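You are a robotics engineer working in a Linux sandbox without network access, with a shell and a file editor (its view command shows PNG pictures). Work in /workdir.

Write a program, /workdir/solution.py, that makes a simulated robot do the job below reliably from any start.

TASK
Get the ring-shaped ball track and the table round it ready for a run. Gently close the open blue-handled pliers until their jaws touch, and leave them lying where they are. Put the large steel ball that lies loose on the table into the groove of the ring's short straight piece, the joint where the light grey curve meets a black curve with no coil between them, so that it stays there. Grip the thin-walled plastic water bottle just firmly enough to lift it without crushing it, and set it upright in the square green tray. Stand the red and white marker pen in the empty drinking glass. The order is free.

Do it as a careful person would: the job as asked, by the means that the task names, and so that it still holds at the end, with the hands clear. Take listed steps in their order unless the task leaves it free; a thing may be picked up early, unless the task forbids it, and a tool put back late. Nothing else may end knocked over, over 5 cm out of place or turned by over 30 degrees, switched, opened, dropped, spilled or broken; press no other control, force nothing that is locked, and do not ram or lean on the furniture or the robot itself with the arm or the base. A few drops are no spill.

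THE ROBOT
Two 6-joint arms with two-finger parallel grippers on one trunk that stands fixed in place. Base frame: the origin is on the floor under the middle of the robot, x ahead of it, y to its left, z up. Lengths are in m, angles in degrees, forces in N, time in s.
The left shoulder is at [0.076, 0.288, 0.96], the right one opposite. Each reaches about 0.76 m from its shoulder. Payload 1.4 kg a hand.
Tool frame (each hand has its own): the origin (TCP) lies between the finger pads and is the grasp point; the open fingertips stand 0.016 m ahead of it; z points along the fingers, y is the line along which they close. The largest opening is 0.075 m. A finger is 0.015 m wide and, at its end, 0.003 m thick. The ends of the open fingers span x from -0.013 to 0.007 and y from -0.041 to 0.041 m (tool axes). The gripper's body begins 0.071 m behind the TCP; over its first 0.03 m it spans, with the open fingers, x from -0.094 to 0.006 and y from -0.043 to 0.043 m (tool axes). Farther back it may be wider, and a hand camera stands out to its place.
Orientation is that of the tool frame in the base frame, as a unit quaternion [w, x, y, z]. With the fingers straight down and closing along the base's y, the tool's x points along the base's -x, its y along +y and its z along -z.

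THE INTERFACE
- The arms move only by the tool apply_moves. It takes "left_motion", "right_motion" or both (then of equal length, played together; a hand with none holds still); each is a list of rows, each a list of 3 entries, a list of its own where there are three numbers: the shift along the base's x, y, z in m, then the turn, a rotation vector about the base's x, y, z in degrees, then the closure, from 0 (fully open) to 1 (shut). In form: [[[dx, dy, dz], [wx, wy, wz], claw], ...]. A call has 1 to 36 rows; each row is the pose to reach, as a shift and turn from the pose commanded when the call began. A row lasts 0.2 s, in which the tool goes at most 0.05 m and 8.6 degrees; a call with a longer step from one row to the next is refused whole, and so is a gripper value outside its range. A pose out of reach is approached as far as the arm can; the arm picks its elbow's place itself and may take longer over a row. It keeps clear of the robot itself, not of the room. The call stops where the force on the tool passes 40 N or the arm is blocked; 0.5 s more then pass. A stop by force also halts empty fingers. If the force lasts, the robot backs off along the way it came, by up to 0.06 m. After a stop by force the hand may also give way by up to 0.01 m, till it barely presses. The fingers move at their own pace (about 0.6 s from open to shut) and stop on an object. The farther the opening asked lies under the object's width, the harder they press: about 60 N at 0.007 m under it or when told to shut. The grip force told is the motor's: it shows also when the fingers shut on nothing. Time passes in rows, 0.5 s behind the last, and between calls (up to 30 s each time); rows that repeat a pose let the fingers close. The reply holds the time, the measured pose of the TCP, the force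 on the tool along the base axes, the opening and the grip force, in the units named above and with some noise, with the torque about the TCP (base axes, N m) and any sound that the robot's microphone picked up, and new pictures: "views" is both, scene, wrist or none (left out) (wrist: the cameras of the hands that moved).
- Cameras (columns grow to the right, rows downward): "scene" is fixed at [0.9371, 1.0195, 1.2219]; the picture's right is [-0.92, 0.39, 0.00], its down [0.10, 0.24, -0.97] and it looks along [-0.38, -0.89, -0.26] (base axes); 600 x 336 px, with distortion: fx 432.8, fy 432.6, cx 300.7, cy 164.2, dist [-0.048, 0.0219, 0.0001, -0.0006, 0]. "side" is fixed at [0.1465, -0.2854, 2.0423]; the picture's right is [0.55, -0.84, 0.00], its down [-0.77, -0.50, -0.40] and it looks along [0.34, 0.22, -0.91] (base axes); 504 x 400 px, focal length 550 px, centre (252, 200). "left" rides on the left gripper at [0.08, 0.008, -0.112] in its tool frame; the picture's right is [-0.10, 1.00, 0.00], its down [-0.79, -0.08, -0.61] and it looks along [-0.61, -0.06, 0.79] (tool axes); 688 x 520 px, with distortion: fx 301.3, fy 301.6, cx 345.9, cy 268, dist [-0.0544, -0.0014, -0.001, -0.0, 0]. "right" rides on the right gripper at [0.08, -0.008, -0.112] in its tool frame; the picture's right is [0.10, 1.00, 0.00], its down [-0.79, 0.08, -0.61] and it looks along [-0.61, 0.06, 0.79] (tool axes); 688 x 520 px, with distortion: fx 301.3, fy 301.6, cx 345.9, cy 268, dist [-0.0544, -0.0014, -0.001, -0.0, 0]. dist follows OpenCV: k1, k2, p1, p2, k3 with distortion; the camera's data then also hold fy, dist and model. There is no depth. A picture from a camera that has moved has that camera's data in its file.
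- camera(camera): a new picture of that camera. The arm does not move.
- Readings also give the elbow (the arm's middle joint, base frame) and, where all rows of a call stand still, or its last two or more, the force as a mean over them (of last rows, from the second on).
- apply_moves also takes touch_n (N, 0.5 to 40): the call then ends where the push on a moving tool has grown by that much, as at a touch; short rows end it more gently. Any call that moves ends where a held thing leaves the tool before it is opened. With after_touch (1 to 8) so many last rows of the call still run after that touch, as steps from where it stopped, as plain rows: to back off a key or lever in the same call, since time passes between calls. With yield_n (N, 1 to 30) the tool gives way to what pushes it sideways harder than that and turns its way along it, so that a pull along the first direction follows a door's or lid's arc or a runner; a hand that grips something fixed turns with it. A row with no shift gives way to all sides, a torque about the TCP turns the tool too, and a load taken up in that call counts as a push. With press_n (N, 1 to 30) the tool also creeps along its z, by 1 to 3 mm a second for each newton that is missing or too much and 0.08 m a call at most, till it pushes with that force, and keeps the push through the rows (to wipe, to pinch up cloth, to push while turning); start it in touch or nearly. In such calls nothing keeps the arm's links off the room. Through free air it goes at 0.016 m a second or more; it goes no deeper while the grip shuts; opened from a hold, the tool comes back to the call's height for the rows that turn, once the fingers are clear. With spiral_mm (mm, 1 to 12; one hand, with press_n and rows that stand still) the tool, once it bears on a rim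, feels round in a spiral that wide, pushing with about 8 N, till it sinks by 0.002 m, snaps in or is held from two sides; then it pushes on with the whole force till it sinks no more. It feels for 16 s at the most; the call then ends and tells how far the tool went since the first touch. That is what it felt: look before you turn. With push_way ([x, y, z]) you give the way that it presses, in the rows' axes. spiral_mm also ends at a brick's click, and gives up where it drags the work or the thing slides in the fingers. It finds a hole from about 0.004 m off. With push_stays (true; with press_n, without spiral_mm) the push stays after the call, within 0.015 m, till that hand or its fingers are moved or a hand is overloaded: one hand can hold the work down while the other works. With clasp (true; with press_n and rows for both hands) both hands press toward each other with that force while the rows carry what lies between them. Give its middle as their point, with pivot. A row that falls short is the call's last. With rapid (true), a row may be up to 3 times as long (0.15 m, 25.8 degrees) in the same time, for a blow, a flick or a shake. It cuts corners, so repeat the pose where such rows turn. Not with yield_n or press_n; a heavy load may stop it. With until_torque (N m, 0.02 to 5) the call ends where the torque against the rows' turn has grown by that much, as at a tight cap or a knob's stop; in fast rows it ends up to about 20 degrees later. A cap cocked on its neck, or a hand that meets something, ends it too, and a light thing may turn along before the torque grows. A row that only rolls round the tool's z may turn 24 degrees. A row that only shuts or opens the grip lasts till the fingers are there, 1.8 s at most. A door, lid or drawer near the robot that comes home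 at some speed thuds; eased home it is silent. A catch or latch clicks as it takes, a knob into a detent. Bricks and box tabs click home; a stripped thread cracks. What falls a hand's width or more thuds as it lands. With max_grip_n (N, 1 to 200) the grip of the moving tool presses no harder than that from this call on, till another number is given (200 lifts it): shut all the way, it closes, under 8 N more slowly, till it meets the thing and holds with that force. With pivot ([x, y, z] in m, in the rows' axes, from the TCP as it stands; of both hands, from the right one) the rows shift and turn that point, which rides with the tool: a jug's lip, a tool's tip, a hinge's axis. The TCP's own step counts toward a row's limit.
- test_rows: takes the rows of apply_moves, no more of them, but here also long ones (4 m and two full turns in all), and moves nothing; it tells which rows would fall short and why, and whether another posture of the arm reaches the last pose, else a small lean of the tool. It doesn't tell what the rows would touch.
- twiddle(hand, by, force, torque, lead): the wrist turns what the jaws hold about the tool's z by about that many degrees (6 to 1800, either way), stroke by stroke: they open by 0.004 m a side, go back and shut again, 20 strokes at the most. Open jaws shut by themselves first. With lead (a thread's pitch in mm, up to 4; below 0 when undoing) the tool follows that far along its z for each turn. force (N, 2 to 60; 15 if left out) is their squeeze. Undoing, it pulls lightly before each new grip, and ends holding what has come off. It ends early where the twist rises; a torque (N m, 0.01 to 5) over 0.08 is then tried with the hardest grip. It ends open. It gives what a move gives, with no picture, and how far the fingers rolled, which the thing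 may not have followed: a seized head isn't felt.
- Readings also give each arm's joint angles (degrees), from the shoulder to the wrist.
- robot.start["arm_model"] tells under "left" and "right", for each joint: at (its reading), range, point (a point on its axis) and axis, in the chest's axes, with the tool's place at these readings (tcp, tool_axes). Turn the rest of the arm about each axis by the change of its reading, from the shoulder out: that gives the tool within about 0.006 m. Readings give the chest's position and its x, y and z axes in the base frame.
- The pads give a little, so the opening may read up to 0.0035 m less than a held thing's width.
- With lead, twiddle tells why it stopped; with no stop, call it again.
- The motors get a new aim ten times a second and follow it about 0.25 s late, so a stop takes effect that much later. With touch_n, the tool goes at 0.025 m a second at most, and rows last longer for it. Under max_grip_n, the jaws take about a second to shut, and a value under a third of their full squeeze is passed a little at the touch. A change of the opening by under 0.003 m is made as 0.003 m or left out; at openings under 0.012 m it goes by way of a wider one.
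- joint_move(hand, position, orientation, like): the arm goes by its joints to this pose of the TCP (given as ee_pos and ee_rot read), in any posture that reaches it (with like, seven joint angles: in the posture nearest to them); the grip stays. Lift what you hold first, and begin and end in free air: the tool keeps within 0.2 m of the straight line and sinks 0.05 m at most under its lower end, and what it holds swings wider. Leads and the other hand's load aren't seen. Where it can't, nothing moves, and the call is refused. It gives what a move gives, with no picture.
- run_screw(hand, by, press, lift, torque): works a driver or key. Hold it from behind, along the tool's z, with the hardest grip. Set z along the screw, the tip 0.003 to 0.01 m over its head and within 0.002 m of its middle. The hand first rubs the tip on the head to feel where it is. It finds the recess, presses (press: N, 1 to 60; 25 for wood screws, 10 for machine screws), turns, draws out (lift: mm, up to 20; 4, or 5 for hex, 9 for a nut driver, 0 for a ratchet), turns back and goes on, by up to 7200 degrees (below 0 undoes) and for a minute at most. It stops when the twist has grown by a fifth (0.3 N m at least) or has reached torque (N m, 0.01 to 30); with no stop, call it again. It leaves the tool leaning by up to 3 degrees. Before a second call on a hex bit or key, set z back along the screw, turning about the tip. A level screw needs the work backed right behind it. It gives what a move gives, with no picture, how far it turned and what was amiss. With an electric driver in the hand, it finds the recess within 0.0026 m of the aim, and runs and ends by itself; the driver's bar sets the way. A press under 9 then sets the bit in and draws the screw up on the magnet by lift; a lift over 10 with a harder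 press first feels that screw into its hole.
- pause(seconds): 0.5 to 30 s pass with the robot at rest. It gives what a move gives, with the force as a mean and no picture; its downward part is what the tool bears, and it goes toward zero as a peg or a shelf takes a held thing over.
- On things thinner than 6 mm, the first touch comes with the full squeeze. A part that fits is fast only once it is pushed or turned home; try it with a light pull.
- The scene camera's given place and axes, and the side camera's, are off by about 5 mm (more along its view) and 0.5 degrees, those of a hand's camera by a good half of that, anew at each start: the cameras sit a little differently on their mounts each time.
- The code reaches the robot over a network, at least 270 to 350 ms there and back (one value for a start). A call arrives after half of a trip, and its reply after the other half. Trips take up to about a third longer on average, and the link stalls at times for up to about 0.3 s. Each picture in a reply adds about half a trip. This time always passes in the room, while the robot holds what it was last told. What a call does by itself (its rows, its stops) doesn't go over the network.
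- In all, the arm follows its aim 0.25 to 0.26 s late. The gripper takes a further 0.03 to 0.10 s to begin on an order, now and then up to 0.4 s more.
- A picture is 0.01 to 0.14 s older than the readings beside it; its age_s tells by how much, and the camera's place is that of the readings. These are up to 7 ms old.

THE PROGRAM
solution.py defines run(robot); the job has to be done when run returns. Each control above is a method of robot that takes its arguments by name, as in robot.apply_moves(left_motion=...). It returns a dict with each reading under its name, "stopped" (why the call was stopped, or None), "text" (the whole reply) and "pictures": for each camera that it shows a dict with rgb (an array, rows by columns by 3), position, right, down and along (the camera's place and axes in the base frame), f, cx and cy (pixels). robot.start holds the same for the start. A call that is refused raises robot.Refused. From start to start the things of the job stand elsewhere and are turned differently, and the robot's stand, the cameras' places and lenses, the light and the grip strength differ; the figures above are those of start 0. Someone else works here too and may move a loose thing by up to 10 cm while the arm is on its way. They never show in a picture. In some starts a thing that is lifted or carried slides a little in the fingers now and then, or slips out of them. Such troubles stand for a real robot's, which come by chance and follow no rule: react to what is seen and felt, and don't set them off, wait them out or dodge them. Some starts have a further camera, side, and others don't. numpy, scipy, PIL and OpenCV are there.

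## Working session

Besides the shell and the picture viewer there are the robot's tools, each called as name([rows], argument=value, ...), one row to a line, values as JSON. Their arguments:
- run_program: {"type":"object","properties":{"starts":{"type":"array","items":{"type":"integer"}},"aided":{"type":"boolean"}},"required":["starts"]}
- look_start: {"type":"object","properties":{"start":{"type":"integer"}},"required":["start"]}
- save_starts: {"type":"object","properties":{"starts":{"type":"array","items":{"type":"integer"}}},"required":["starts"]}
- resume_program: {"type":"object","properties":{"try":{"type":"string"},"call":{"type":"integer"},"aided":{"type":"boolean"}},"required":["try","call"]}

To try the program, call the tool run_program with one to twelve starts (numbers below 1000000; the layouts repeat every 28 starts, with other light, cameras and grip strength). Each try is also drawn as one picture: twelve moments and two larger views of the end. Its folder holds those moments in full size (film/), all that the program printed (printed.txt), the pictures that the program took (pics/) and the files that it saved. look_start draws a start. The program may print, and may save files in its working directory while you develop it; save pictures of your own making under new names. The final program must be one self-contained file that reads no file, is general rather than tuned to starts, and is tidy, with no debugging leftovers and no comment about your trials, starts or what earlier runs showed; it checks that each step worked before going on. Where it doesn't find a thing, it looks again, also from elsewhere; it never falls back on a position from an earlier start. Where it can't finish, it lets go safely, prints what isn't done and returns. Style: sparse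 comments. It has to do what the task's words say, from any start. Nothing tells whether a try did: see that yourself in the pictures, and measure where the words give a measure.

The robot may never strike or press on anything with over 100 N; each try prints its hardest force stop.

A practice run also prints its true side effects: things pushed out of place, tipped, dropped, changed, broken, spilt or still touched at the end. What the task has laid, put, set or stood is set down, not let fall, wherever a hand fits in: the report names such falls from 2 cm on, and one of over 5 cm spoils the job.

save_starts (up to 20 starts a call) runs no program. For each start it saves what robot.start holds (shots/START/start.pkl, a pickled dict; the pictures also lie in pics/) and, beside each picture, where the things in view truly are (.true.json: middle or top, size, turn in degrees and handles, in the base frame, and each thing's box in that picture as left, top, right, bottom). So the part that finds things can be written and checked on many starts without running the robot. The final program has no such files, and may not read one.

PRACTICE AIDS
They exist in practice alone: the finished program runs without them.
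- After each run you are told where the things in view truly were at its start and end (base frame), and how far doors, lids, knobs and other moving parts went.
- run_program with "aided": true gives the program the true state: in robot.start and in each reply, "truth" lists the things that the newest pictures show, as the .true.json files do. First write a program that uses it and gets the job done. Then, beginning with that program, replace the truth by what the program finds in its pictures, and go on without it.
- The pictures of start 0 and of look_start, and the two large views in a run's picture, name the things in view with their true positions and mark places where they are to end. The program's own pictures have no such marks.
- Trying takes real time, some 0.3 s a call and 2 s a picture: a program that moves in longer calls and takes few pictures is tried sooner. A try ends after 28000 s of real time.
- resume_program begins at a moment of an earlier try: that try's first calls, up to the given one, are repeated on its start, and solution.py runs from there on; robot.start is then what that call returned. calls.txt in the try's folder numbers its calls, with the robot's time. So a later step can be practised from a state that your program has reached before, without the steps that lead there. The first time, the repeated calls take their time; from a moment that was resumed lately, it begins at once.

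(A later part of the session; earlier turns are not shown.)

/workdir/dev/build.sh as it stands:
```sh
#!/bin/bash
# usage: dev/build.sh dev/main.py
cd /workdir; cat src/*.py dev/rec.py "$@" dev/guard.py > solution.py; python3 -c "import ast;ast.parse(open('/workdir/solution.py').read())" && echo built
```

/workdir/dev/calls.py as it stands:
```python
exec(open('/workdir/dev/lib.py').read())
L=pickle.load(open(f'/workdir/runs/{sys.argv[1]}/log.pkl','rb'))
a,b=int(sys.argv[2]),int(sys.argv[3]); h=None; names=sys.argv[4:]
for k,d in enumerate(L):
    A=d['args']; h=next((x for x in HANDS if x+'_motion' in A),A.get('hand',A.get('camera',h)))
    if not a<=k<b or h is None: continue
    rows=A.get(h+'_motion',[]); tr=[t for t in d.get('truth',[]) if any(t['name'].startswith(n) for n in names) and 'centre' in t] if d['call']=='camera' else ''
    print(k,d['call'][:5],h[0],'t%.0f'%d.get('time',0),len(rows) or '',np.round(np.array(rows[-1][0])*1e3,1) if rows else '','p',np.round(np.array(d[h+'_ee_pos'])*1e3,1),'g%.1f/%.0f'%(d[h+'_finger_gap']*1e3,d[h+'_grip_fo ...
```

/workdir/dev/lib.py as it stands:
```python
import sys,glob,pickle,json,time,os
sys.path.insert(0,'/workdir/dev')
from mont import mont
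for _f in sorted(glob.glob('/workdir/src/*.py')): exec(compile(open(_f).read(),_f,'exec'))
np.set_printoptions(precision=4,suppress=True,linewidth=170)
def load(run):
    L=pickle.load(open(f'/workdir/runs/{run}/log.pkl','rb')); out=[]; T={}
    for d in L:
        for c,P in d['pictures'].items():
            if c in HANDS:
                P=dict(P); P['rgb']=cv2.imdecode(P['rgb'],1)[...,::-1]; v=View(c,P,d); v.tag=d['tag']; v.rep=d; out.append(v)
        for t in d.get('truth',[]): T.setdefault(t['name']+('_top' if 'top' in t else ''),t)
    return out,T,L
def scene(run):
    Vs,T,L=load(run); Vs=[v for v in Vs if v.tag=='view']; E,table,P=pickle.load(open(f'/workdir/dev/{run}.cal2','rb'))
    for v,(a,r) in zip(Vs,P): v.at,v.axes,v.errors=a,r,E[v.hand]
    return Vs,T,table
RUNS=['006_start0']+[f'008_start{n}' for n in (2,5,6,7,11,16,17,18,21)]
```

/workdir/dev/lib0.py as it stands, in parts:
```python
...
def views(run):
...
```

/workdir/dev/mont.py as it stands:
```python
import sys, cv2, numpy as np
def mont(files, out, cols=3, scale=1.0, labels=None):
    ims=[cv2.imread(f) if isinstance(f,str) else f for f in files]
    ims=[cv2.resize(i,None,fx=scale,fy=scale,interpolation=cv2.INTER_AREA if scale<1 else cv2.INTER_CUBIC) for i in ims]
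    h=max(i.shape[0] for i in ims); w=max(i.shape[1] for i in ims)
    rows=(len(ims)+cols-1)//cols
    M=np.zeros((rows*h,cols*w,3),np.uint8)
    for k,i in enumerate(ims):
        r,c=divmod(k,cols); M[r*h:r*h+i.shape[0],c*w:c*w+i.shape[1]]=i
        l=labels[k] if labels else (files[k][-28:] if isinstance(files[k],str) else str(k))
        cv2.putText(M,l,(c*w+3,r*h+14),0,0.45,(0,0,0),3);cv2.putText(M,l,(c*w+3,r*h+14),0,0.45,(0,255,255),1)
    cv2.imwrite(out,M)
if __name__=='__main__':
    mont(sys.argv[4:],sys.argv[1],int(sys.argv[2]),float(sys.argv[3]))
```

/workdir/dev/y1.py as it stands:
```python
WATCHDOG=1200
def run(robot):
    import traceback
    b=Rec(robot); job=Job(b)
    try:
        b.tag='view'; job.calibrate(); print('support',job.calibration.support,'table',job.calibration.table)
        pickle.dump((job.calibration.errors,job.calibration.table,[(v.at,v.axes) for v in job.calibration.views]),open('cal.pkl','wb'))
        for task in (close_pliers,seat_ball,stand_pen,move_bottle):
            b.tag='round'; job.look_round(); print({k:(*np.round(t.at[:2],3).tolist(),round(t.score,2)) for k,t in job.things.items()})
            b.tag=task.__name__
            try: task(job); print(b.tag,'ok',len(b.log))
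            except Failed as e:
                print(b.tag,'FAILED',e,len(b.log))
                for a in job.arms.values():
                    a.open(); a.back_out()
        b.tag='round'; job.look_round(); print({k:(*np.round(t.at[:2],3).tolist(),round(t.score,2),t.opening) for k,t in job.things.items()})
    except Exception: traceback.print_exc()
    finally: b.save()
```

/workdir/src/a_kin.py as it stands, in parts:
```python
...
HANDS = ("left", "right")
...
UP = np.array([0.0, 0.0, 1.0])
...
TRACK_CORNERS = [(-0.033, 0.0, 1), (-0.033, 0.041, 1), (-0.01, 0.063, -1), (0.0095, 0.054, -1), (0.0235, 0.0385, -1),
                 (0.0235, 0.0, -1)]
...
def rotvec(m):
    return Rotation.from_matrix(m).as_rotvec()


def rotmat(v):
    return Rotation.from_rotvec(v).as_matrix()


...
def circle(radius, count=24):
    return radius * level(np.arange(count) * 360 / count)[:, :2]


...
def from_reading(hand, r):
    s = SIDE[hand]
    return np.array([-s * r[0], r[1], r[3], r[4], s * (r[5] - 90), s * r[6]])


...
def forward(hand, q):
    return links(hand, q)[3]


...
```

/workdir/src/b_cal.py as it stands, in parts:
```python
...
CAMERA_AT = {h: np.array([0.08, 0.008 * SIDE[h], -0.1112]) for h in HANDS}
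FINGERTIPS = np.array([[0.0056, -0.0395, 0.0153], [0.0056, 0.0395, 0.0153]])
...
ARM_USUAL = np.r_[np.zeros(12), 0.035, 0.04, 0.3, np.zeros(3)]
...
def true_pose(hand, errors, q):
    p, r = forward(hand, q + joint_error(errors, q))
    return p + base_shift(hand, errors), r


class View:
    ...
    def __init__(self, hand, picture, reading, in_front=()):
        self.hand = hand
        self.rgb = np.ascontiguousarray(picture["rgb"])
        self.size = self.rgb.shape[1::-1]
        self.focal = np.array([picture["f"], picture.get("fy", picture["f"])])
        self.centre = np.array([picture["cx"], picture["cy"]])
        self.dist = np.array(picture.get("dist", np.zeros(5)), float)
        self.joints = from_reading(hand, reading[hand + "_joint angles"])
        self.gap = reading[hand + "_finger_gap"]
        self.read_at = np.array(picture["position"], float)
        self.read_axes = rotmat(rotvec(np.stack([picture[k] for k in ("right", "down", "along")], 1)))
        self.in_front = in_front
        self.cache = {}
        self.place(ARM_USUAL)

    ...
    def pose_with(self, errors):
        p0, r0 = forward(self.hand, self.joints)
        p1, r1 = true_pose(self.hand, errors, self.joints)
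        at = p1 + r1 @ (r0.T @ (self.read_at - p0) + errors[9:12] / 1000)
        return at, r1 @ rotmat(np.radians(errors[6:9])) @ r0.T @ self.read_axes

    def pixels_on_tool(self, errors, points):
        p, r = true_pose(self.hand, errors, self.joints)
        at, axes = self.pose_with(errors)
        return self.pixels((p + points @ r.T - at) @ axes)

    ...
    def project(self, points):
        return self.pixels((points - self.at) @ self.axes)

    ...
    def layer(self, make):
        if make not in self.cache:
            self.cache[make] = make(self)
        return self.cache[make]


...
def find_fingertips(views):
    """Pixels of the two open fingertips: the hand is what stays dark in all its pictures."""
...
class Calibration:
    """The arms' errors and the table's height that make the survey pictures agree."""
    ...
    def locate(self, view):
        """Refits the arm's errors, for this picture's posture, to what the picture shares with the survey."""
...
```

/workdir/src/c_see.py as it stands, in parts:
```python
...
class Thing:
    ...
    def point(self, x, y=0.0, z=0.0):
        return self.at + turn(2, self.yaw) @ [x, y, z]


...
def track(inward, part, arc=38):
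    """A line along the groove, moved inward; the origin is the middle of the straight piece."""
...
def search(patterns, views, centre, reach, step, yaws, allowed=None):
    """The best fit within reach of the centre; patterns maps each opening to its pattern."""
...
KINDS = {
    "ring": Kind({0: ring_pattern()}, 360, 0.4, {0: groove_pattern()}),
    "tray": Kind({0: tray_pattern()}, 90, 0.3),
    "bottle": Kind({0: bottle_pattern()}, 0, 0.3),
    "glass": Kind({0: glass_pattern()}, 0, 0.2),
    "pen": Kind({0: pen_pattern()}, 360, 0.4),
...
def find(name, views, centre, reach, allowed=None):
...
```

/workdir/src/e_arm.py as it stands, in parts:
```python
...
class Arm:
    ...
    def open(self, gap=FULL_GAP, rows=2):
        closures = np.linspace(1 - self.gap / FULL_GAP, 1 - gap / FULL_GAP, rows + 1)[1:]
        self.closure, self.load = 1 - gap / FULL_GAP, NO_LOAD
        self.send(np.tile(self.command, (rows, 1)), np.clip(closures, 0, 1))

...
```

View /tmp/m.png

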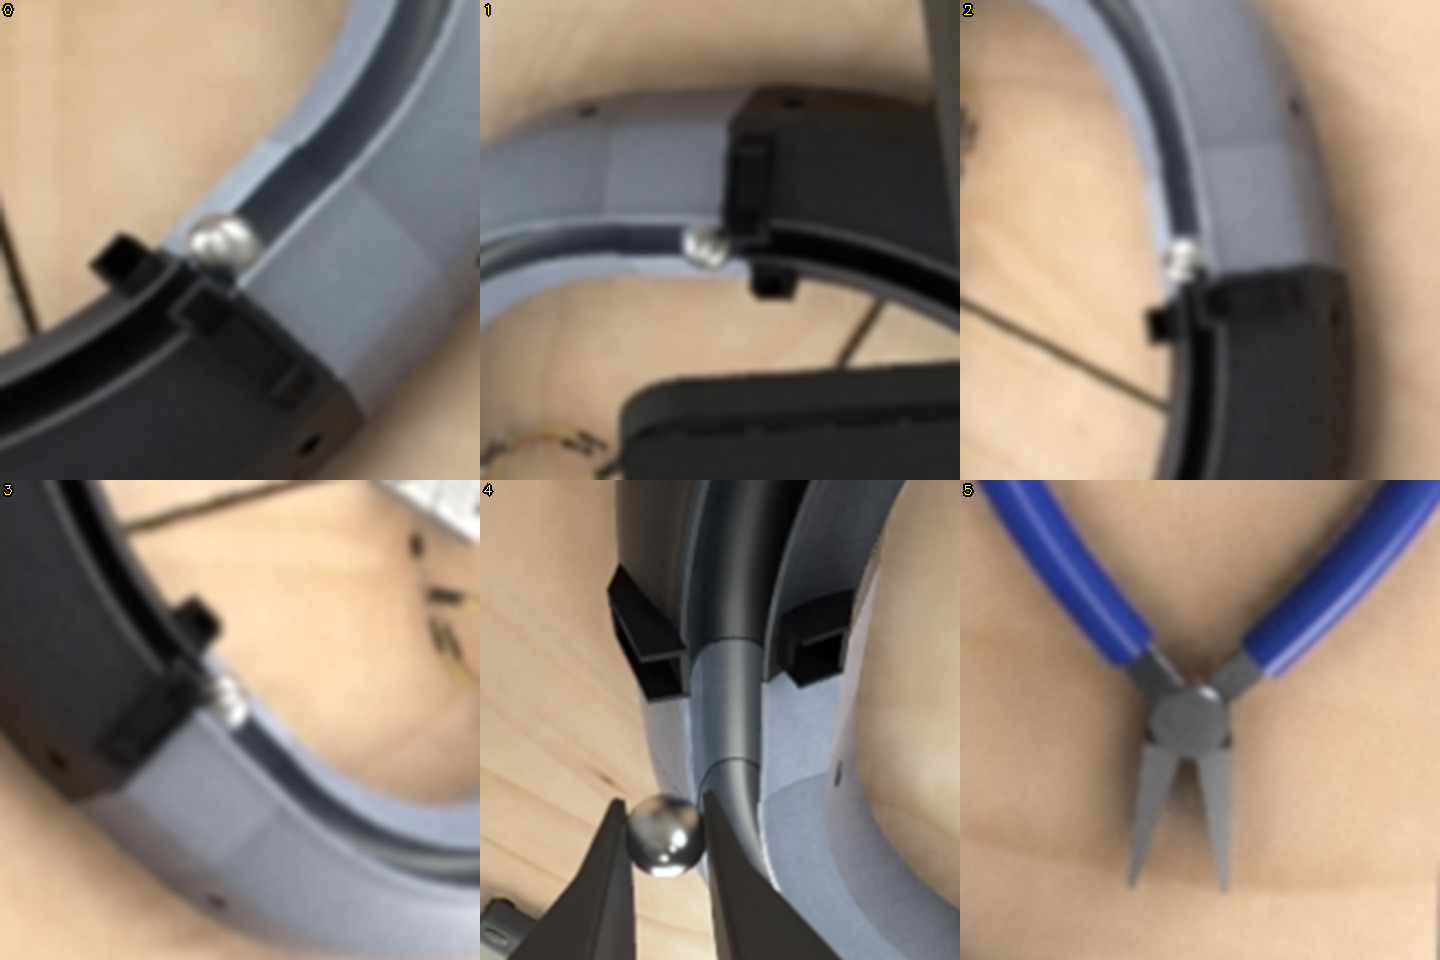

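```bash
cd /workdir; cat >> dev/lib.py <<'E'
def calib(run,Vs):
    E,table,P=pickle.load(open(f'/workdir/runs/{run}/cal.pkl','rb'))
    C=Calibration.__new__(Calibration); C.errors,C.table,C.views=E,table,[v for v in Vs if v.tag=='view'][-14:]
    for v,(a,r) in zip(C.views,P): v.at,v.axes,v.errors=a,r,E[v.hand]
    return C
def draw(v,pts,im=None,col=(0,0,255),s=1):
    im=cv2.resize(v.rgb[...,::-1],None,fx=s,fy=s,interpolation=cv2.INTER_CUBIC) if im is None else im
    for u in v.project(np.array(pts)): 
        if u[0]>-900: cv2.circle(im,tuple(np.round((u+.5)*s-.5).astype(int)),1,col,-1)
    return im
E
cat > /tmp/b.py <<'E'
exec(open('/workdir/dev/lib.py').read())
Vs,T,L=load('011_start1'); C=calib('011_start1',Vs); print(C.errors)
R=[v for v in Vs if v.tag=='round'][12:16]; B=[v for v in Vs if v.tag=='move_bottle']
for v in R+B: C.locate(v); print(v.hand,v.support,np.round(1e3*(true_pose(v.hand,v.errors,v.joints)[0]-true_pose(v.hand,C.errors[v.hand],v.joints)[0]),1))
b=find('bottle',R,np.array([.74,-.23,C.table]),.03); print(b, find('bottle',C.views,b.at,.03), find('bottle',B[1:2],b.at,.03), find('bottle',B[0:1],b.at,.03), find('bottle',B[0:2],b.at,.03),sep='\n')
pts=np.concatenate([b.at+np.c_[circle(r,40),np.full(40,z)] for r,z in ((.032,.0),(.032,.06),(.032,.12),(.0155,.196),(.0155,.214))])
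ims=[draw(v,pts,s=2) for v in (B[0],B[1],R[2],R[3])]
out=[]
for v,im in zip((B[0],B[1],R[2],R[3]),ims):
    u=2*v.project(b.at+.11*UP); out.append(cv2.getRectSubPix(im,(700,700),(float(u[0]),float(u[1]))))
mont(out,'/tmp/m.png',2,1)
for k in (252,254,256,258,260): 
    q=from_reading('right',L[k]['right_joint angles']); print(k,true_pose('right',B[0].errors,q)[0],true_pose('right',B[0].errors,q)[1][:,2])
v=[v for v in Vs if v.tag=='seat_ball'][1]; C.locate(v); print(v.support)
ring=find('ring',R,np.array([.62,.157,C.table]),.03); print(ring)
print(search(KINDS['ring'].patterns,[v],ring.at,.012,.003,np.arange(-30,10,5)),search(KINDS['ring'].fine,[v],ring.at,.012,.0006,np.arange(-15,-5,.5)))
E
OMP_NUM_THREADS=1 python3 /tmp/b.py
```

```text
{'left': array([ 0.3617, -0.3502,  0.3441,  2.5384, -0.464 ,  1.1123,  0.0045, -0.4337,  0.217 , -2.8851,  1.845 ,  2.0671,  0.0318,  0.0533,  0.2535,  1.3723,  2.5151, -1.4845]), 'right': array([-0.2847, -0.0324,  0.7889, -1.4922,  1.1461,  2.7342,  0.1563, -0.325 ,  0.2116, -1.8859,  1.1762,  5.3712,  0.0423,  0.0499,  0.1286, -1.3723, -2.5151,  1.4845])}
left 910 [ 1.1  1.4 -0.8]
left 1194 [ 0.8 -0.9 -0.4]
right 396 [ 1.6 -0.5 -0.3]
right 704 [ 0.   0.6 -0.5]
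right 717 [ 1.   0.7 -0.5]
left 770 [ 0.6  1.3 -0.8]
right 698 [ 0.4 -0.   0.3]
left 596 [ 0.8  1.3 -0.9]
left 308 [-1.3  0.5 -1. ]
left 294 [-1.2 -0.1 -0.9]
Thing(at=array([ 0.7421, -0.2306,  0.7489]), yaw=0.0, score=0.698129415512085, opening=0)
Thing(at=array([ 0.7412, -0.2297,  0.7489]), yaw=0.0, score=0.578140377998352, opening=0)
Thing(at=array([ 0.7436, -0.2315,  0.7489]), yaw=0.0, score=0.7223024368286133, opening=0)
Thing(at=array([ 0.725 , -0.2336,  0.7489]), yaw=0.0, score=0.403661847114563, opening=0)
Thing(at=array([ 0.7421, -0.2306,  0.7489]), yaw=0.0, score=0.4080788791179657, opening=0)
252 [ 0.6748 -0.2599  0.8589] [ 0.892   0.4172 -0.1741]
254 [ 0.7016 -0.2531  0.8627] [ 0.8922  0.4184 -0.1698]
256 [ 0.703  -0.2503  0.8602] [ 0.8954  0.4104 -0.1729]
258 [ 0.7425 -0.2287  0.8619] [ 0.8879  0.4272 -0.1706]
260 [ 0.7438 -0.232   0.8613] [ 0.8916  0.4193 -0.1711]
208
Thing(at=array([0.6206, 0.157 , 0.7489]), yaw=350.5, score=0.8717755079269409, opening=0)
Thing(at=array([0.6326, 0.169 , 0.7489]), yaw=0.0, score=0.5175843238830566, opening=0) Thing(at=array([0.6314, 0.1552, 0.7489]), yaw=-8.5, score=0.18840250372886658, opening=0)
```

View /tmp/m.png

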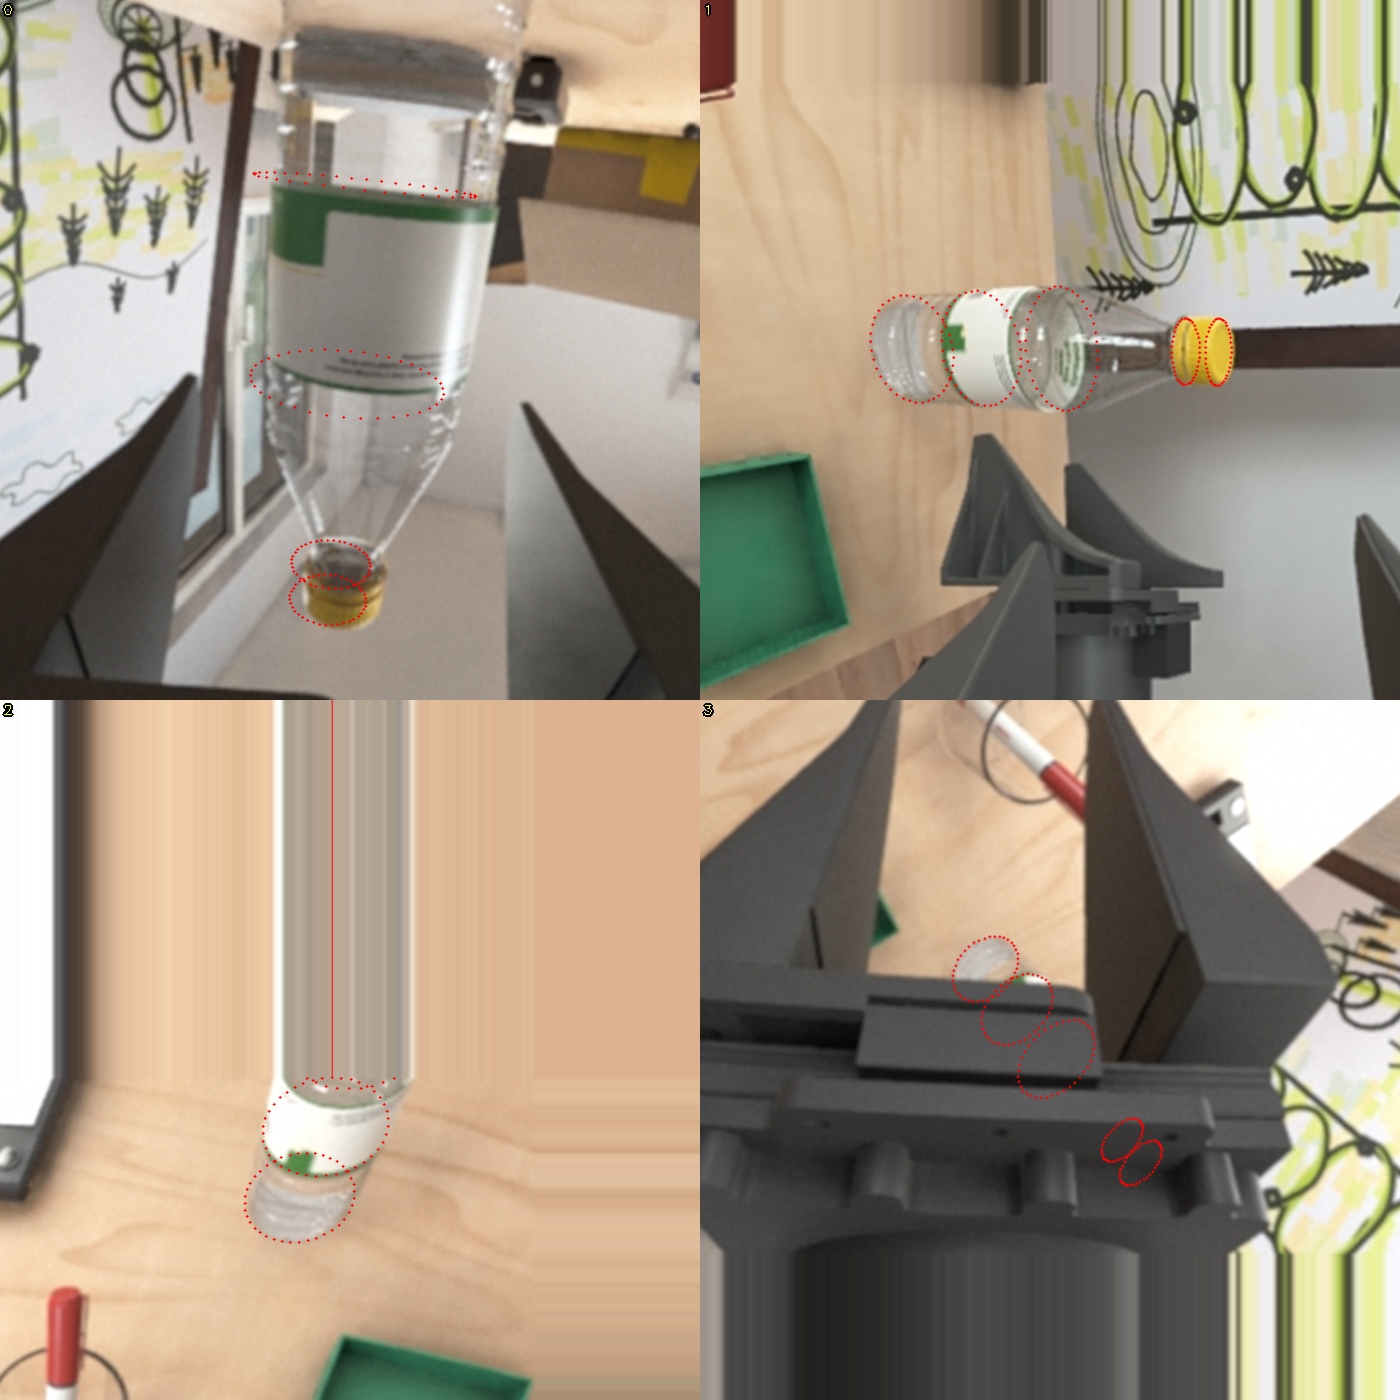

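```bash
cd /workdir; cat > /tmp/b.py <<'E'
exec(open('/workdir/dev/lib.py').read())
Vs,T,L=load('011_start1'); C=calib('011_start1',Vs)
R=[v for v in Vs if v.tag=='round'][4:8]
for v in R: C.locate(v)
v=[v for v in Vs if v.tag=='seat_ball'][1]; C.locate(v); print(v.support)
ring=find('ring',R,np.array([.62,.157,C.table]),.03); print(ring)
pts=[ring.point(x,y,z) for inward,z,_ in TRACK_CORNERS for part in ('black','straight','grey') for x,y in track(inward,part)]
pts+=[ring.point(s*.02,-.0097*np.cos(a),.051-.0097*np.sin(a)) for s in (-1,1) for a in np.radians(np.arange(-30,170,20))]
im=draw(v,pts,s=3)[:1000,600:1600]
lay=cv2.resize(np.dstack([v.layer(grey),v.layer(black),1.-v.layer(unhidden)])*255,None,fx=3,fy=3).astype(np.uint8)[:1000,600:1600]
mont([im,lay],'/tmp/m.png',2,.8)
print(search(KINDS['ring'].patterns,[v],ring.at,0,.003,[ring.yaw]))
E
OMP_NUM_THREADS=1 python3 /tmp/b.py
```

```text
208
Thing(at=array([0.6206, 0.157 , 0.7489]), yaw=350.5, score=0.8663914799690247, opening=0)
Thing(at=array([0.6206, 0.157 , 0.7489]), yaw=350.5, score=0.3227115273475647, opening=0)
```

View /tmp/m.png

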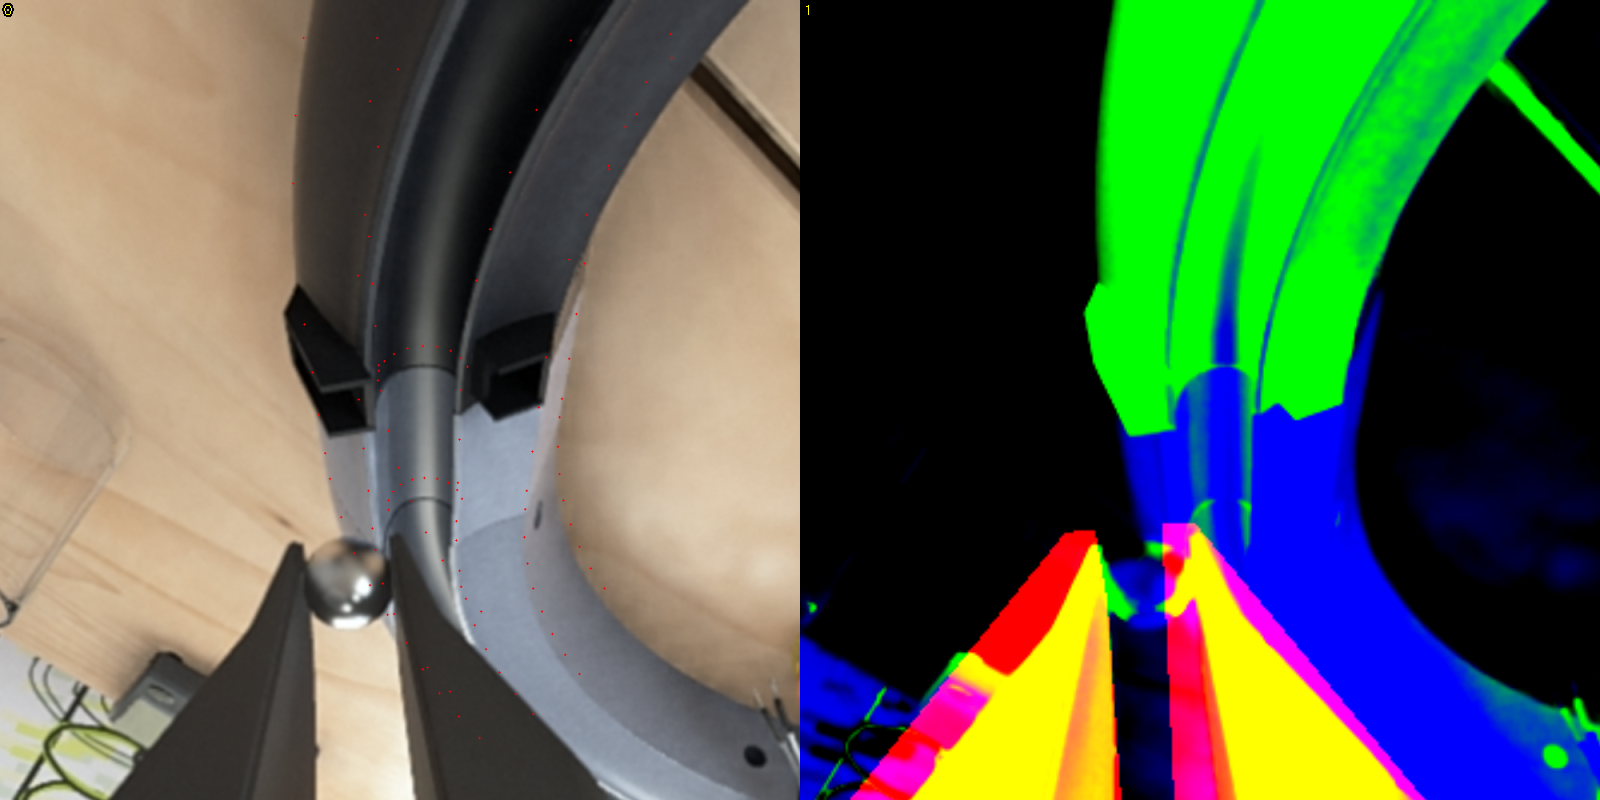

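```bash
cd /workdir; cat > /tmp/b.py <<'E'
exec(open('/workdir/dev/lib.py').read())
Vs,T,L=load('011_start1'); C=calib('011_start1',Vs)
V=[C.views[3],C.views[10]]+[v for v in Vs if v.tag in('seat_ball','close_pliers')][1:]+[v for v in Vs if v.tag=='stand_pen'][:1]
ims=[]
for v in V:
    E=C.errors[v.hand]; pts=np.array([[x,s*(v.gap/2+t),z] for s in(-1,1) for x,z,t in((.0056,.0153,.002),(.007,.016,0),(.007,0,0),(.007,-.02,0),(-.008,.016,0))])
    im=cv2.resize(v.rgb[...,::-1],None,fx=3,fy=3,interpolation=cv2.INTER_CUBIC)
    for u in v.pixels_on_tool(E,pts): cv2.circle(im,tuple(np.round((u+.5)*3-.5).astype(int)),2,(0,0,255),-1)
    ims.append(im[600:1000,700:1400]); print(v.hand,v.gap)
mont(ims,'/tmp/m.png',2,1)
for h in HANDS: own=[v for v in C.views if v.hand==h]; print(find_fingertips(own),own[0].pixels_on_tool(C.errors[h],FINGERTIPS))
E
OMP_NUM_THREADS=1 python3 /tmp/b.py
```

```text
left 0.0752
right 0.0752
right 0.0752
left 0.036
left 0.0168
right 0.036
[[262.6561 233.6629]
 [427.5913 219.4984]] [[262.8396 233.6426]
 [428.0268 219.0241]]
[[261.1259 223.6712]
 [428.9433 237.9714]] [[261.1012 223.3766]
 [429.4355 237.5947]]
```

View /tmp/m.png

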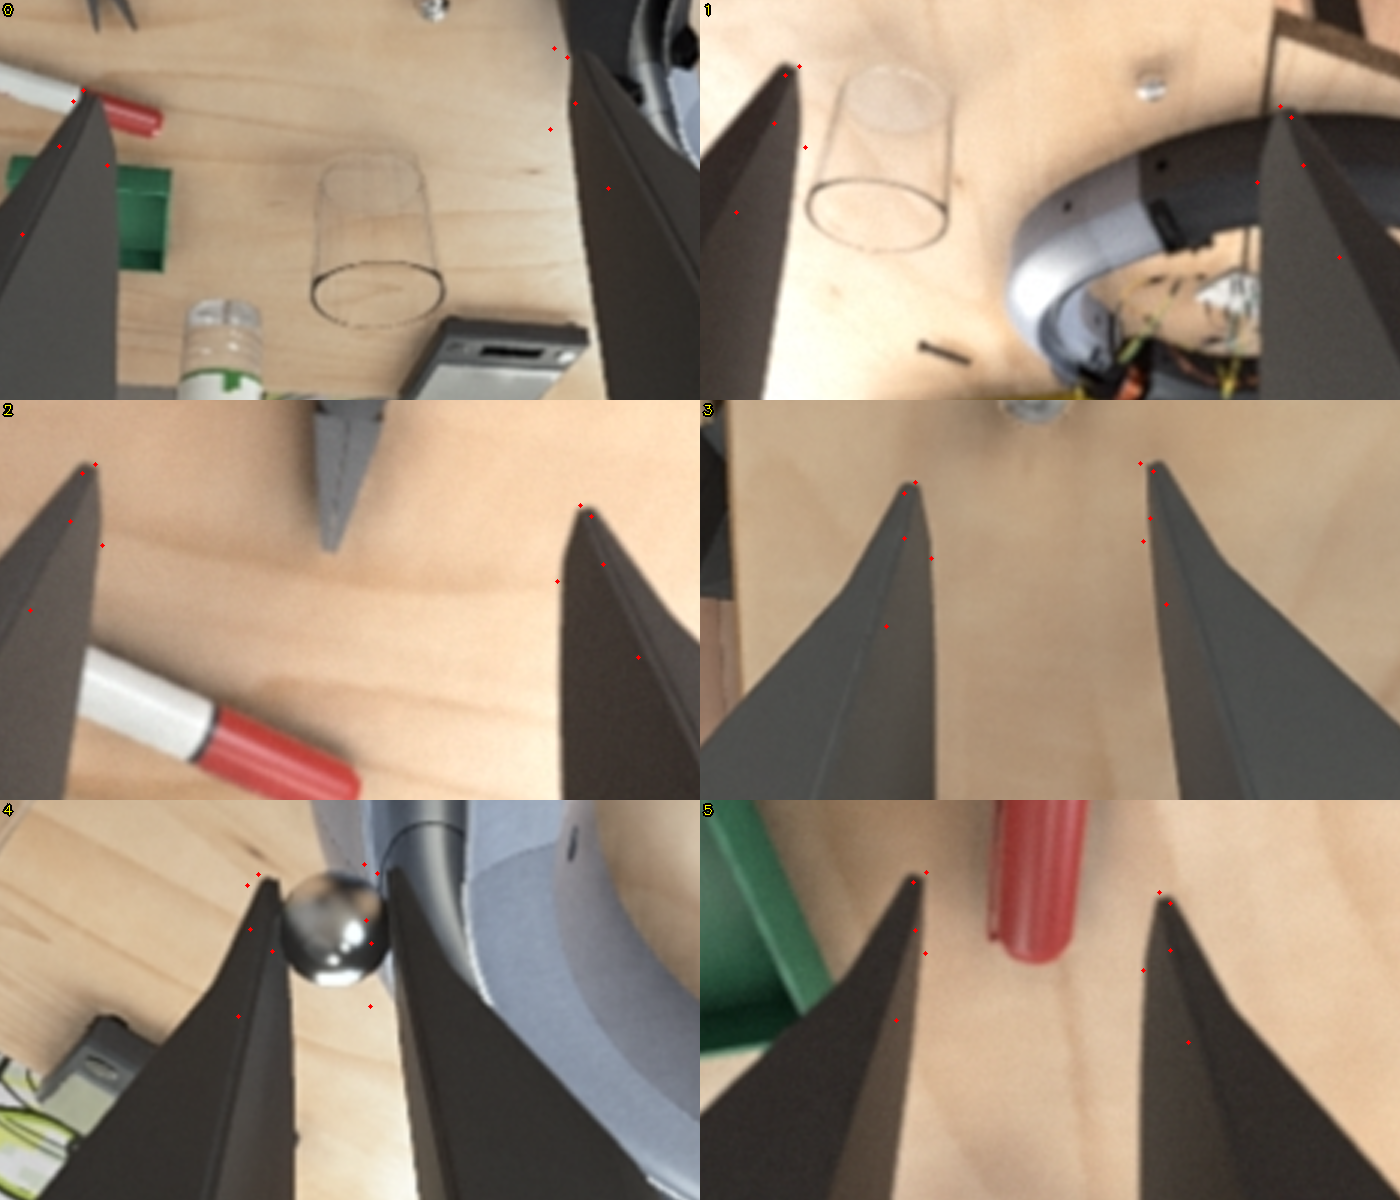

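```bash
cd /workdir; cat > /tmp/b.py <<'E'
exec(open('/workdir/dev/lib.py').read())
ims=[]
for run in ['011_start1']+RUNS[:5]:
  Vs,T,L=load(run); Vs=[v for v in Vs if v.tag=='view']
  for pc in (70,100):
    for h in HANDS:
        own=[v for v in Vs if v.hand==h]; tips=find_fingertips(own)
        steady=np.percentile([v.rgb.max(2) for v in own],pc,axis=0).astype(np.uint8)
        for g,t in zip(own[0].pixels_on_tool(ARM_USUAL,FINGERTIPS),tips):
            x,y=np.round(g).astype(int)-[25,20]
            im=cv2.cvtColor(cv2.resize(steady[y:y+45,x:x+50],None,fx=4,fy=4,interpolation=cv2.INTER_CUBIC),cv2.COLOR_GRAY2BGR)
            cv2.circle(im,tuple(np.round((t-[x,y]+.5)*4-.5).astype(int)),2,(0,0,255),-1); ims.append(im)
mont(ims,'/tmp/m.png',8,1)
E
OMP_NUM_THREADS=1 python3 /tmp/b.py
```

```text
(no output)
```

View /tmp/m.png

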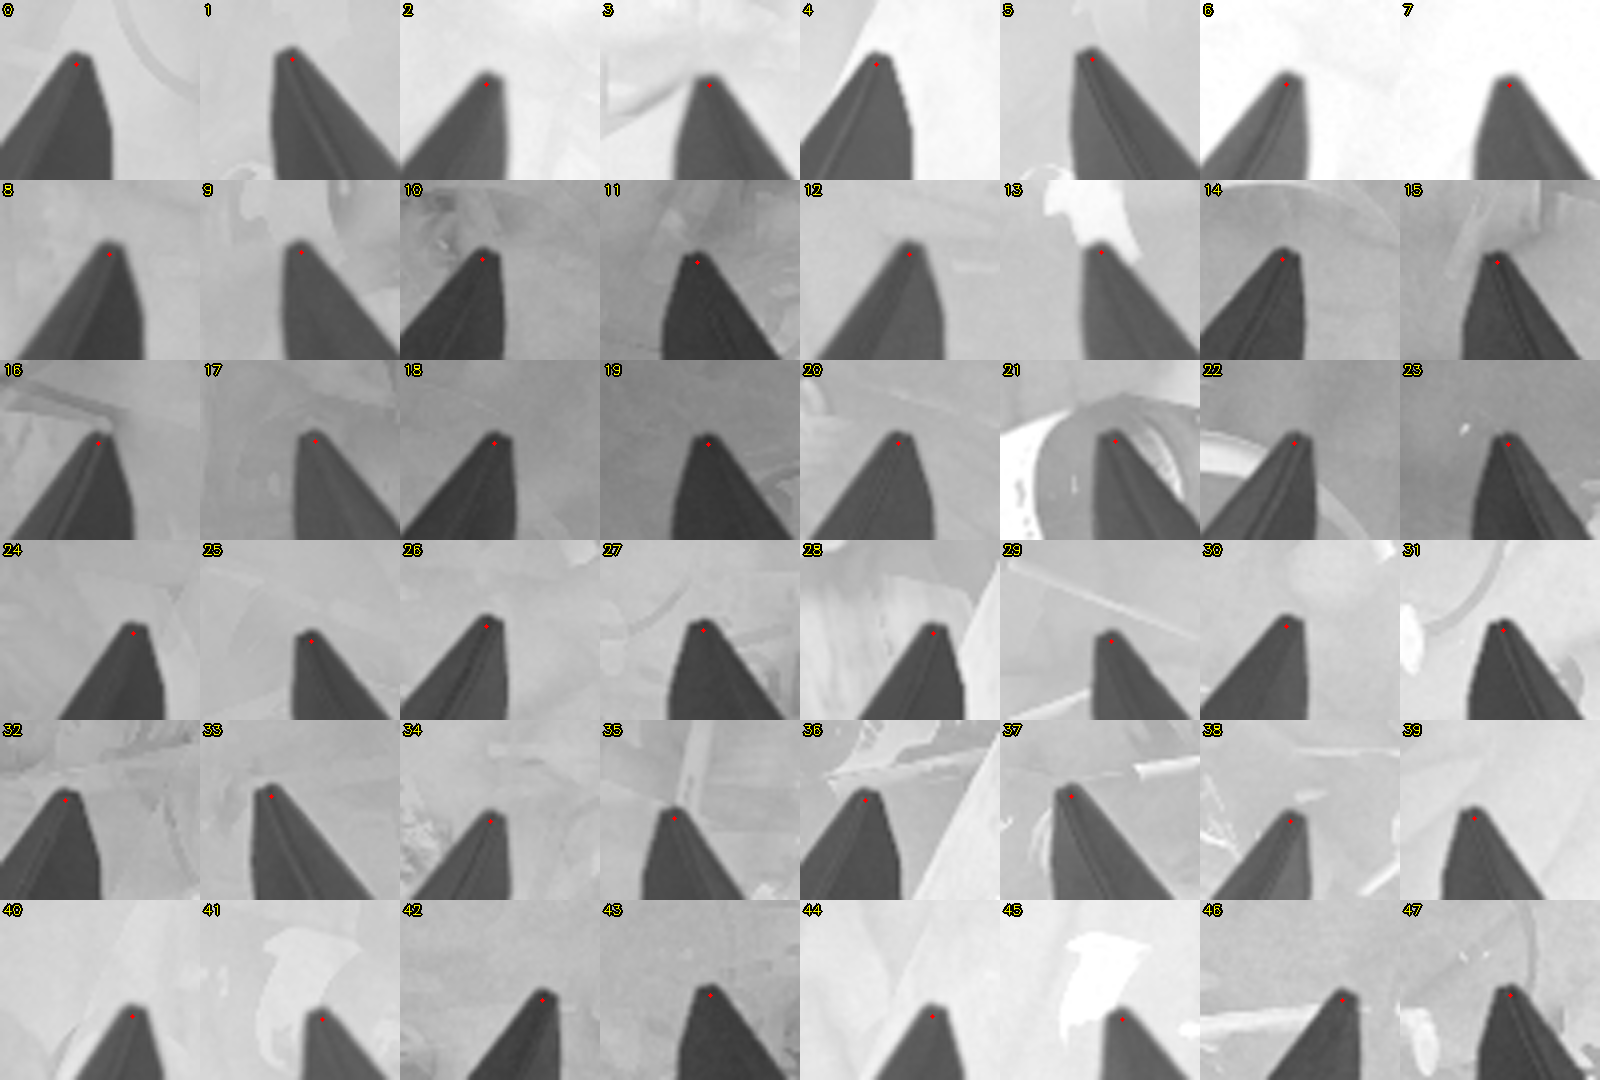

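```bash
cd /workdir; cat > /tmp/b.py <<'E'
exec(open('/workdir/dev/lib.py').read())
Vs,T,L=load('011_start1')
for h in HANDS:
    D=[]
    for d in L:
        q=from_reading(h,d[h+'_joint angles']); p,r=forward(h,q); R=Rotation.from_quat(d[h+'_ee_rot'],scalar_first=True).as_matrix()
        D.append(np.r_[1e3*r.T@(d[h+'_ee_pos']-p),np.degrees(rotvec(r.T@R))])
    print(h,np.mean(D,0),np.std(D,0),np.abs(D).max(0))
    for v in [v for v in Vs if v.hand==h][:22]:
        p,r=forward(h,v.joints); R=Rotation.from_quat(v.rep[h+'_ee_rot'],scalar_first=True).as_matrix()
        print(v.tag,np.round(1e3*r.T@(v.read_at-p),1),np.round(1e3*R.T@(v.read_at-v.rep[h+'_ee_pos']),1),np.round(np.degrees(rotvec(r.T@v.read_axes)),2),np.round(np.degrees(rotvec(R.T@v.read_axes)),2))
E
OMP_NUM_THREADS=1 python3 /tmp/b.py
```

```text
left [ 0.0299 -0.0328  0.0003  0.0029  0.0102  0.0062] [0.2405 0.2395 0.2517 0.0513 0.0611 0.0531] [0.6972 0.7989 0.787  0.162  0.157  0.149 ]
start [  79.7    9.7 -111.4] [  79.9    9.3 -111.1] [-28.36 -31.38  91.68] [-28.39 -31.35  91.68]
view [  80.8    6.3 -111.1] [  81.1    6.4 -110.9] [-28.47 -31.4   91.73] [-28.55 -31.48  91.6 ]
view [  81.1    6.4 -110.6] [  80.7    6.6 -111.2] [-28.38 -31.4   91.63] [-28.43 -31.32  91.64]
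view [  81.8    7.2 -111.9] [  81.4    7.2 -112.1] [-28.48 -31.33  91.7 ] [-28.38 -31.27  91.63]
view [  80.6    9.1 -111.5] [  80.8    9.4 -111.7] [-28.43 -31.42  91.65] [-28.43 -31.27  91.78]
view [  80.     9.5 -111.4] [  79.6    9.7 -111.6] [-28.32 -31.29  91.72] [-28.39 -31.3   91.66]
view [  78.8    8.1 -112.4] [  78.5    8.1 -112.1] [-28.4  -31.35  91.69] [-28.4  -31.28  91.64]
view [  78.5    7.6 -112.2] [  78.7    7.8 -112.5] [-28.53 -31.32  91.65] [-28.53 -31.25  91.75]
round [  81.1    6.7 -111.7] [  81.1    6.6 -111.2] [-28.52 -31.37  91.67] [-28.53 -31.4   91.58]
round [  78.7    8.  -112.7] [  78.7    8.2 -111.9] [-28.34 -31.39  91.7 ] [-28.42 -31.34  91.69]
round [  81.2    6.6 -111. ] [  81.3    6.3 -111.1] [-28.39 -31.39  91.68] [-28.52 -31.42  91.65]
round [  78.7    8.3 -112.1] [  78.4    7.9 -112.1] [-28.44 -31.29  91.69] [-28.44 -31.26  91.6 ]
seat_ball [  81.7    7.  -111.9] [  81.3    7.1 -111.1] [-28.57 -31.37  91.65] [-28.54 -31.39  91.7 ]
seat_ball [  80.3    9.7 -111.7] [  80.     9.2 -111.9] [-28.36 -31.31  91.66] [-28.51 -31.3   91.65]
round [  81.     6.4 -111.3] [  81.     6.5 -111.4] [-28.38 -31.43  91.68] [-28.47 -31.49  91.62]
round [  78.9    8.4 -111.7] [  78.7    8.1 -112.2] [-28.44 -31.31  91.77] [-28.44 -31.22  91.74]
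stand_pen [  81.4    7.6 -112.1] [  81.1    7.8 -112.6] [-28.43 -31.35  91.67] [-28.4  -31.22  91.7 ]
stand_pen [  81.4    8.2 -112.7] [  81.5    7.5 -112.4] [-28.5  -31.29  91.79] [-28.55 -31.3   91.73]
stand_pen [  81.6    7.6 -112.5] [  81.2    7.7 -112.5] [-28.46 -31.32  91.71] [-28.47 -31.3   91.76]
round [  81.7    6.4 -111.5] [  80.9    6.6 -111.5] [-28.42 -31.32  91.62] [-28.36 -31.34  91.68]
round [  78.5    8.3 -112.5] [  78.5    8.2 -112.4] [-28.45 -31.31  91.71] [-28.46 -31.3   91.68]
move_bottle [  81.3    7.2 -111.8] [  81.6    7.7 -111.8] [-28.4  -31.38  91.69] [-28.45 -31.43  91.66]
right [ 0.0067 -0.0095 -0.05   -0.0071  0.0004  0.0015] [0.2982 0.2497 0.2478 0.0604 0.0706 0.0615] [0.8389 0.6571 0.62   0.1641 0.1818 0.1926]
start [  79.8   -7.9 -111. ] [  79.6   -8.  -111.2] [-30.44 -27.66  80.99] [-30.41 -27.72  80.98]
view [  79.9   -7.8 -111.1] [  80.    -7.9 -110.8] [-30.58 -27.81  81.01] [-30.59 -27.69  80.97]
view [  80.3   -7.8 -111. ] [  80.1   -7.4 -110.8] [-30.61 -27.73  81.03] [-30.6  -27.81  81.05]
view [  80.4   -7.7 -110.8] [  80.5   -7.6 -110.8] [-30.66 -27.7   81.09] [-30.72 -27.76  81.01]
view [  80.1   -8.2 -110.9] [  80.2   -8.1 -111. ] [-30.51 -27.66  81.09] [-30.59 -27.67  81.1 ]
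view [  79.8   -7.5 -111.5] [  79.5   -7.6 -111. ] [-30.54 -27.68  81.05] [-30.46 -27.65  80.97]
view [  79.4   -7.5 -111. ] [  80.    -7.6 -110.8] [-30.54 -27.79  81.05] [-30.55 -27.8   81.04]
view [  79.6   -8.3 -110.9] [  79.7   -8.  -110.9] [-30.41 -27.78  81.04] [-30.44 -27.82  81.08]
round [  80.4   -7.8 -110.7] [  80.2   -8.  -111. ] [-30.65 -27.75  81.03] [-30.59 -27.66  81.  ]
round [  79.3   -7.6 -110.7] [  79.5   -7.8 -110.7] [-30.5  -27.87  81.1 ] [-30.46 -27.79  81.02]
close_pliers [  80.1   -7.5 -111.2] [  80.    -7.3 -110.7] [-30.58 -27.76  80.98] [-30.5  -27.77  81.  ]
close_pliers [  79.6   -7.4 -110.3] [  79.7   -7.1 -110.8] [-30.44 -27.83  81.03] [-30.49 -27.76  81.07]
round [  79.8   -7.9 -111.1] [  80.    -7.6 -110.7] [-30.62 -27.69  80.97] [-30.65 -27.7   81.03]
round [  79.4   -7.7 -111.2] [  79.6   -7.7 -111.1] [-30.51 -27.78  81.07] [-30.48 -27.8   81.  ]
round [  79.9   -8.1 -110.3] [  80.1   -7.9 -110.6] [-30.7  -27.72  81.01] [-30.65 -27.78  81.  ]
round [  79.5   -7.6 -110.9] [  79.6   -8.  -111. ] [-30.58 -27.82  81.04] [-30.47 -27.74  80.98]
stand_pen [  79.4   -8.1 -110.7] [  79.5   -8.  -110.8] [-30.53 -27.72  81.1 ] [-30.51 -27.67  80.99]
round [  79.9   -7.5 -110.8] [  79.7   -7.6 -111. ] [-30.65 -27.72  81.04] [-30.56 -27.67  81.04]
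round [  79.5   -7.5 -111.3] [  80.    -7.2 -110.8] [-30.52 -27.76  81.05] [-30.51 -27.89  81.04]
move_bottle [  80.4   -8.4 -111. ] [  80.7   -8.  -110.8] [-30.57 -27.68  81.04] [-30.62 -27.56  81.14]
move_bottle [  80.6   -7.5 -111. ] [  80.4   -7.7 -111. ] [-30.61 -27.51  81.08] [-30.55 -27.64  81.14]
round [  79.3   -8.  -111. ] [  79.7   -7.6 -110.9] [-30.63 -27.69  80.99] [-30.6  -27.71  81.02]
```

```bash
cd /workdir
cat dev/t_cal.py; python3 - <<'E'
s=open('/workdir/src/b_cal.py').read()
s=s.replace('''        self.read_at = np.array(picture["position"], float)
        self.read_axes = rotmat(rotvec(np.stack([picture[k] for k in ("right", "down", "along")], 1)))
''','''        read_axes = rotmat(rotvec(np.stack([picture[k] for k in ("right", "down", "along")], 1)))
        self.mount = forward(hand, self.joints)[1].T @ read_axes
''')
s=s.replace('''        p0, r0 = forward(self.hand, self.joints)
        p1, r1 = true_pose(self.hand, errors, self.joints)
        at = p1 + r1 @ (r0.T @ (self.read_at - p0) + errors[9:12] / 1000)
        return at, r1 @ rotmat(np.radians(errors[6:9])) @ r0.T @ self.read_axes
''','''        p, r = true_pose(self.hand, errors, self.joints)
        return p + r @ (CAMERA_AT[self.hand] + errors[9:12] / 1000), r @ rotmat(np.radians(errors[6:9])) @ self.mount
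''')
open('/workdir/src/b_cal.py','w').write(s)
E
cat > /tmp/b.py <<'E'
exec(open('/workdir/dev/lib.py').read())
M=[]
for n in range(40):
    S=pickle.load(open(f'/workdir/shots/{n}/start.pkl','rb')); row=[]
    for h in HANDS:
        p,r=forward(h,from_reading(h,S[h+'_joint angles'])); row+=list(1e3*r.T@(S['pictures'][h]['position']-p))
    M.append(row)
print(np.mean(M,0),np.std(M,0))
E
python3 /tmp/b.py
```

```text
exec(open('/workdir/dev/lib.py').read())
for run in sys.argv[1:]:
    Vs,T,L=load(run); Vs=[v for v in Vs if v.tag=='view']
    t=time.time(); C=Calibration(Vs); print(run,'all',C.table,C.support,time.time()-t); [print('  ',np.round(C.errors[h],2)) for h in HANDS]
    pickle.dump((C.errors,C.table,[(v.at,v.axes) for v in Vs]),open(f'/workdir/dev/{run}.cal2','wb'))
    d=np.array([np.r_[np.degrees(rotvec(v.axes@v.pose_with(v.errors)[1].T)),(v.at-v.pose_with(v.errors)[0])*1e3] for v in Vs]); print('  own',d.std(0))
mont([cv2.convertScaleAbs(v.rgb[...,::-1]*(0.6+0.4*unhidden(v))[...,None],alpha=1.6) for v in(Vs[0],Vs[-1])],'/tmp/a.png',2,1)
[  80.2367    7.7556 -111.3551   80.1097   -7.7925 -110.9496] [1.0791 1.0634 0.2632 0.3263 0.3329 0.1908]
```

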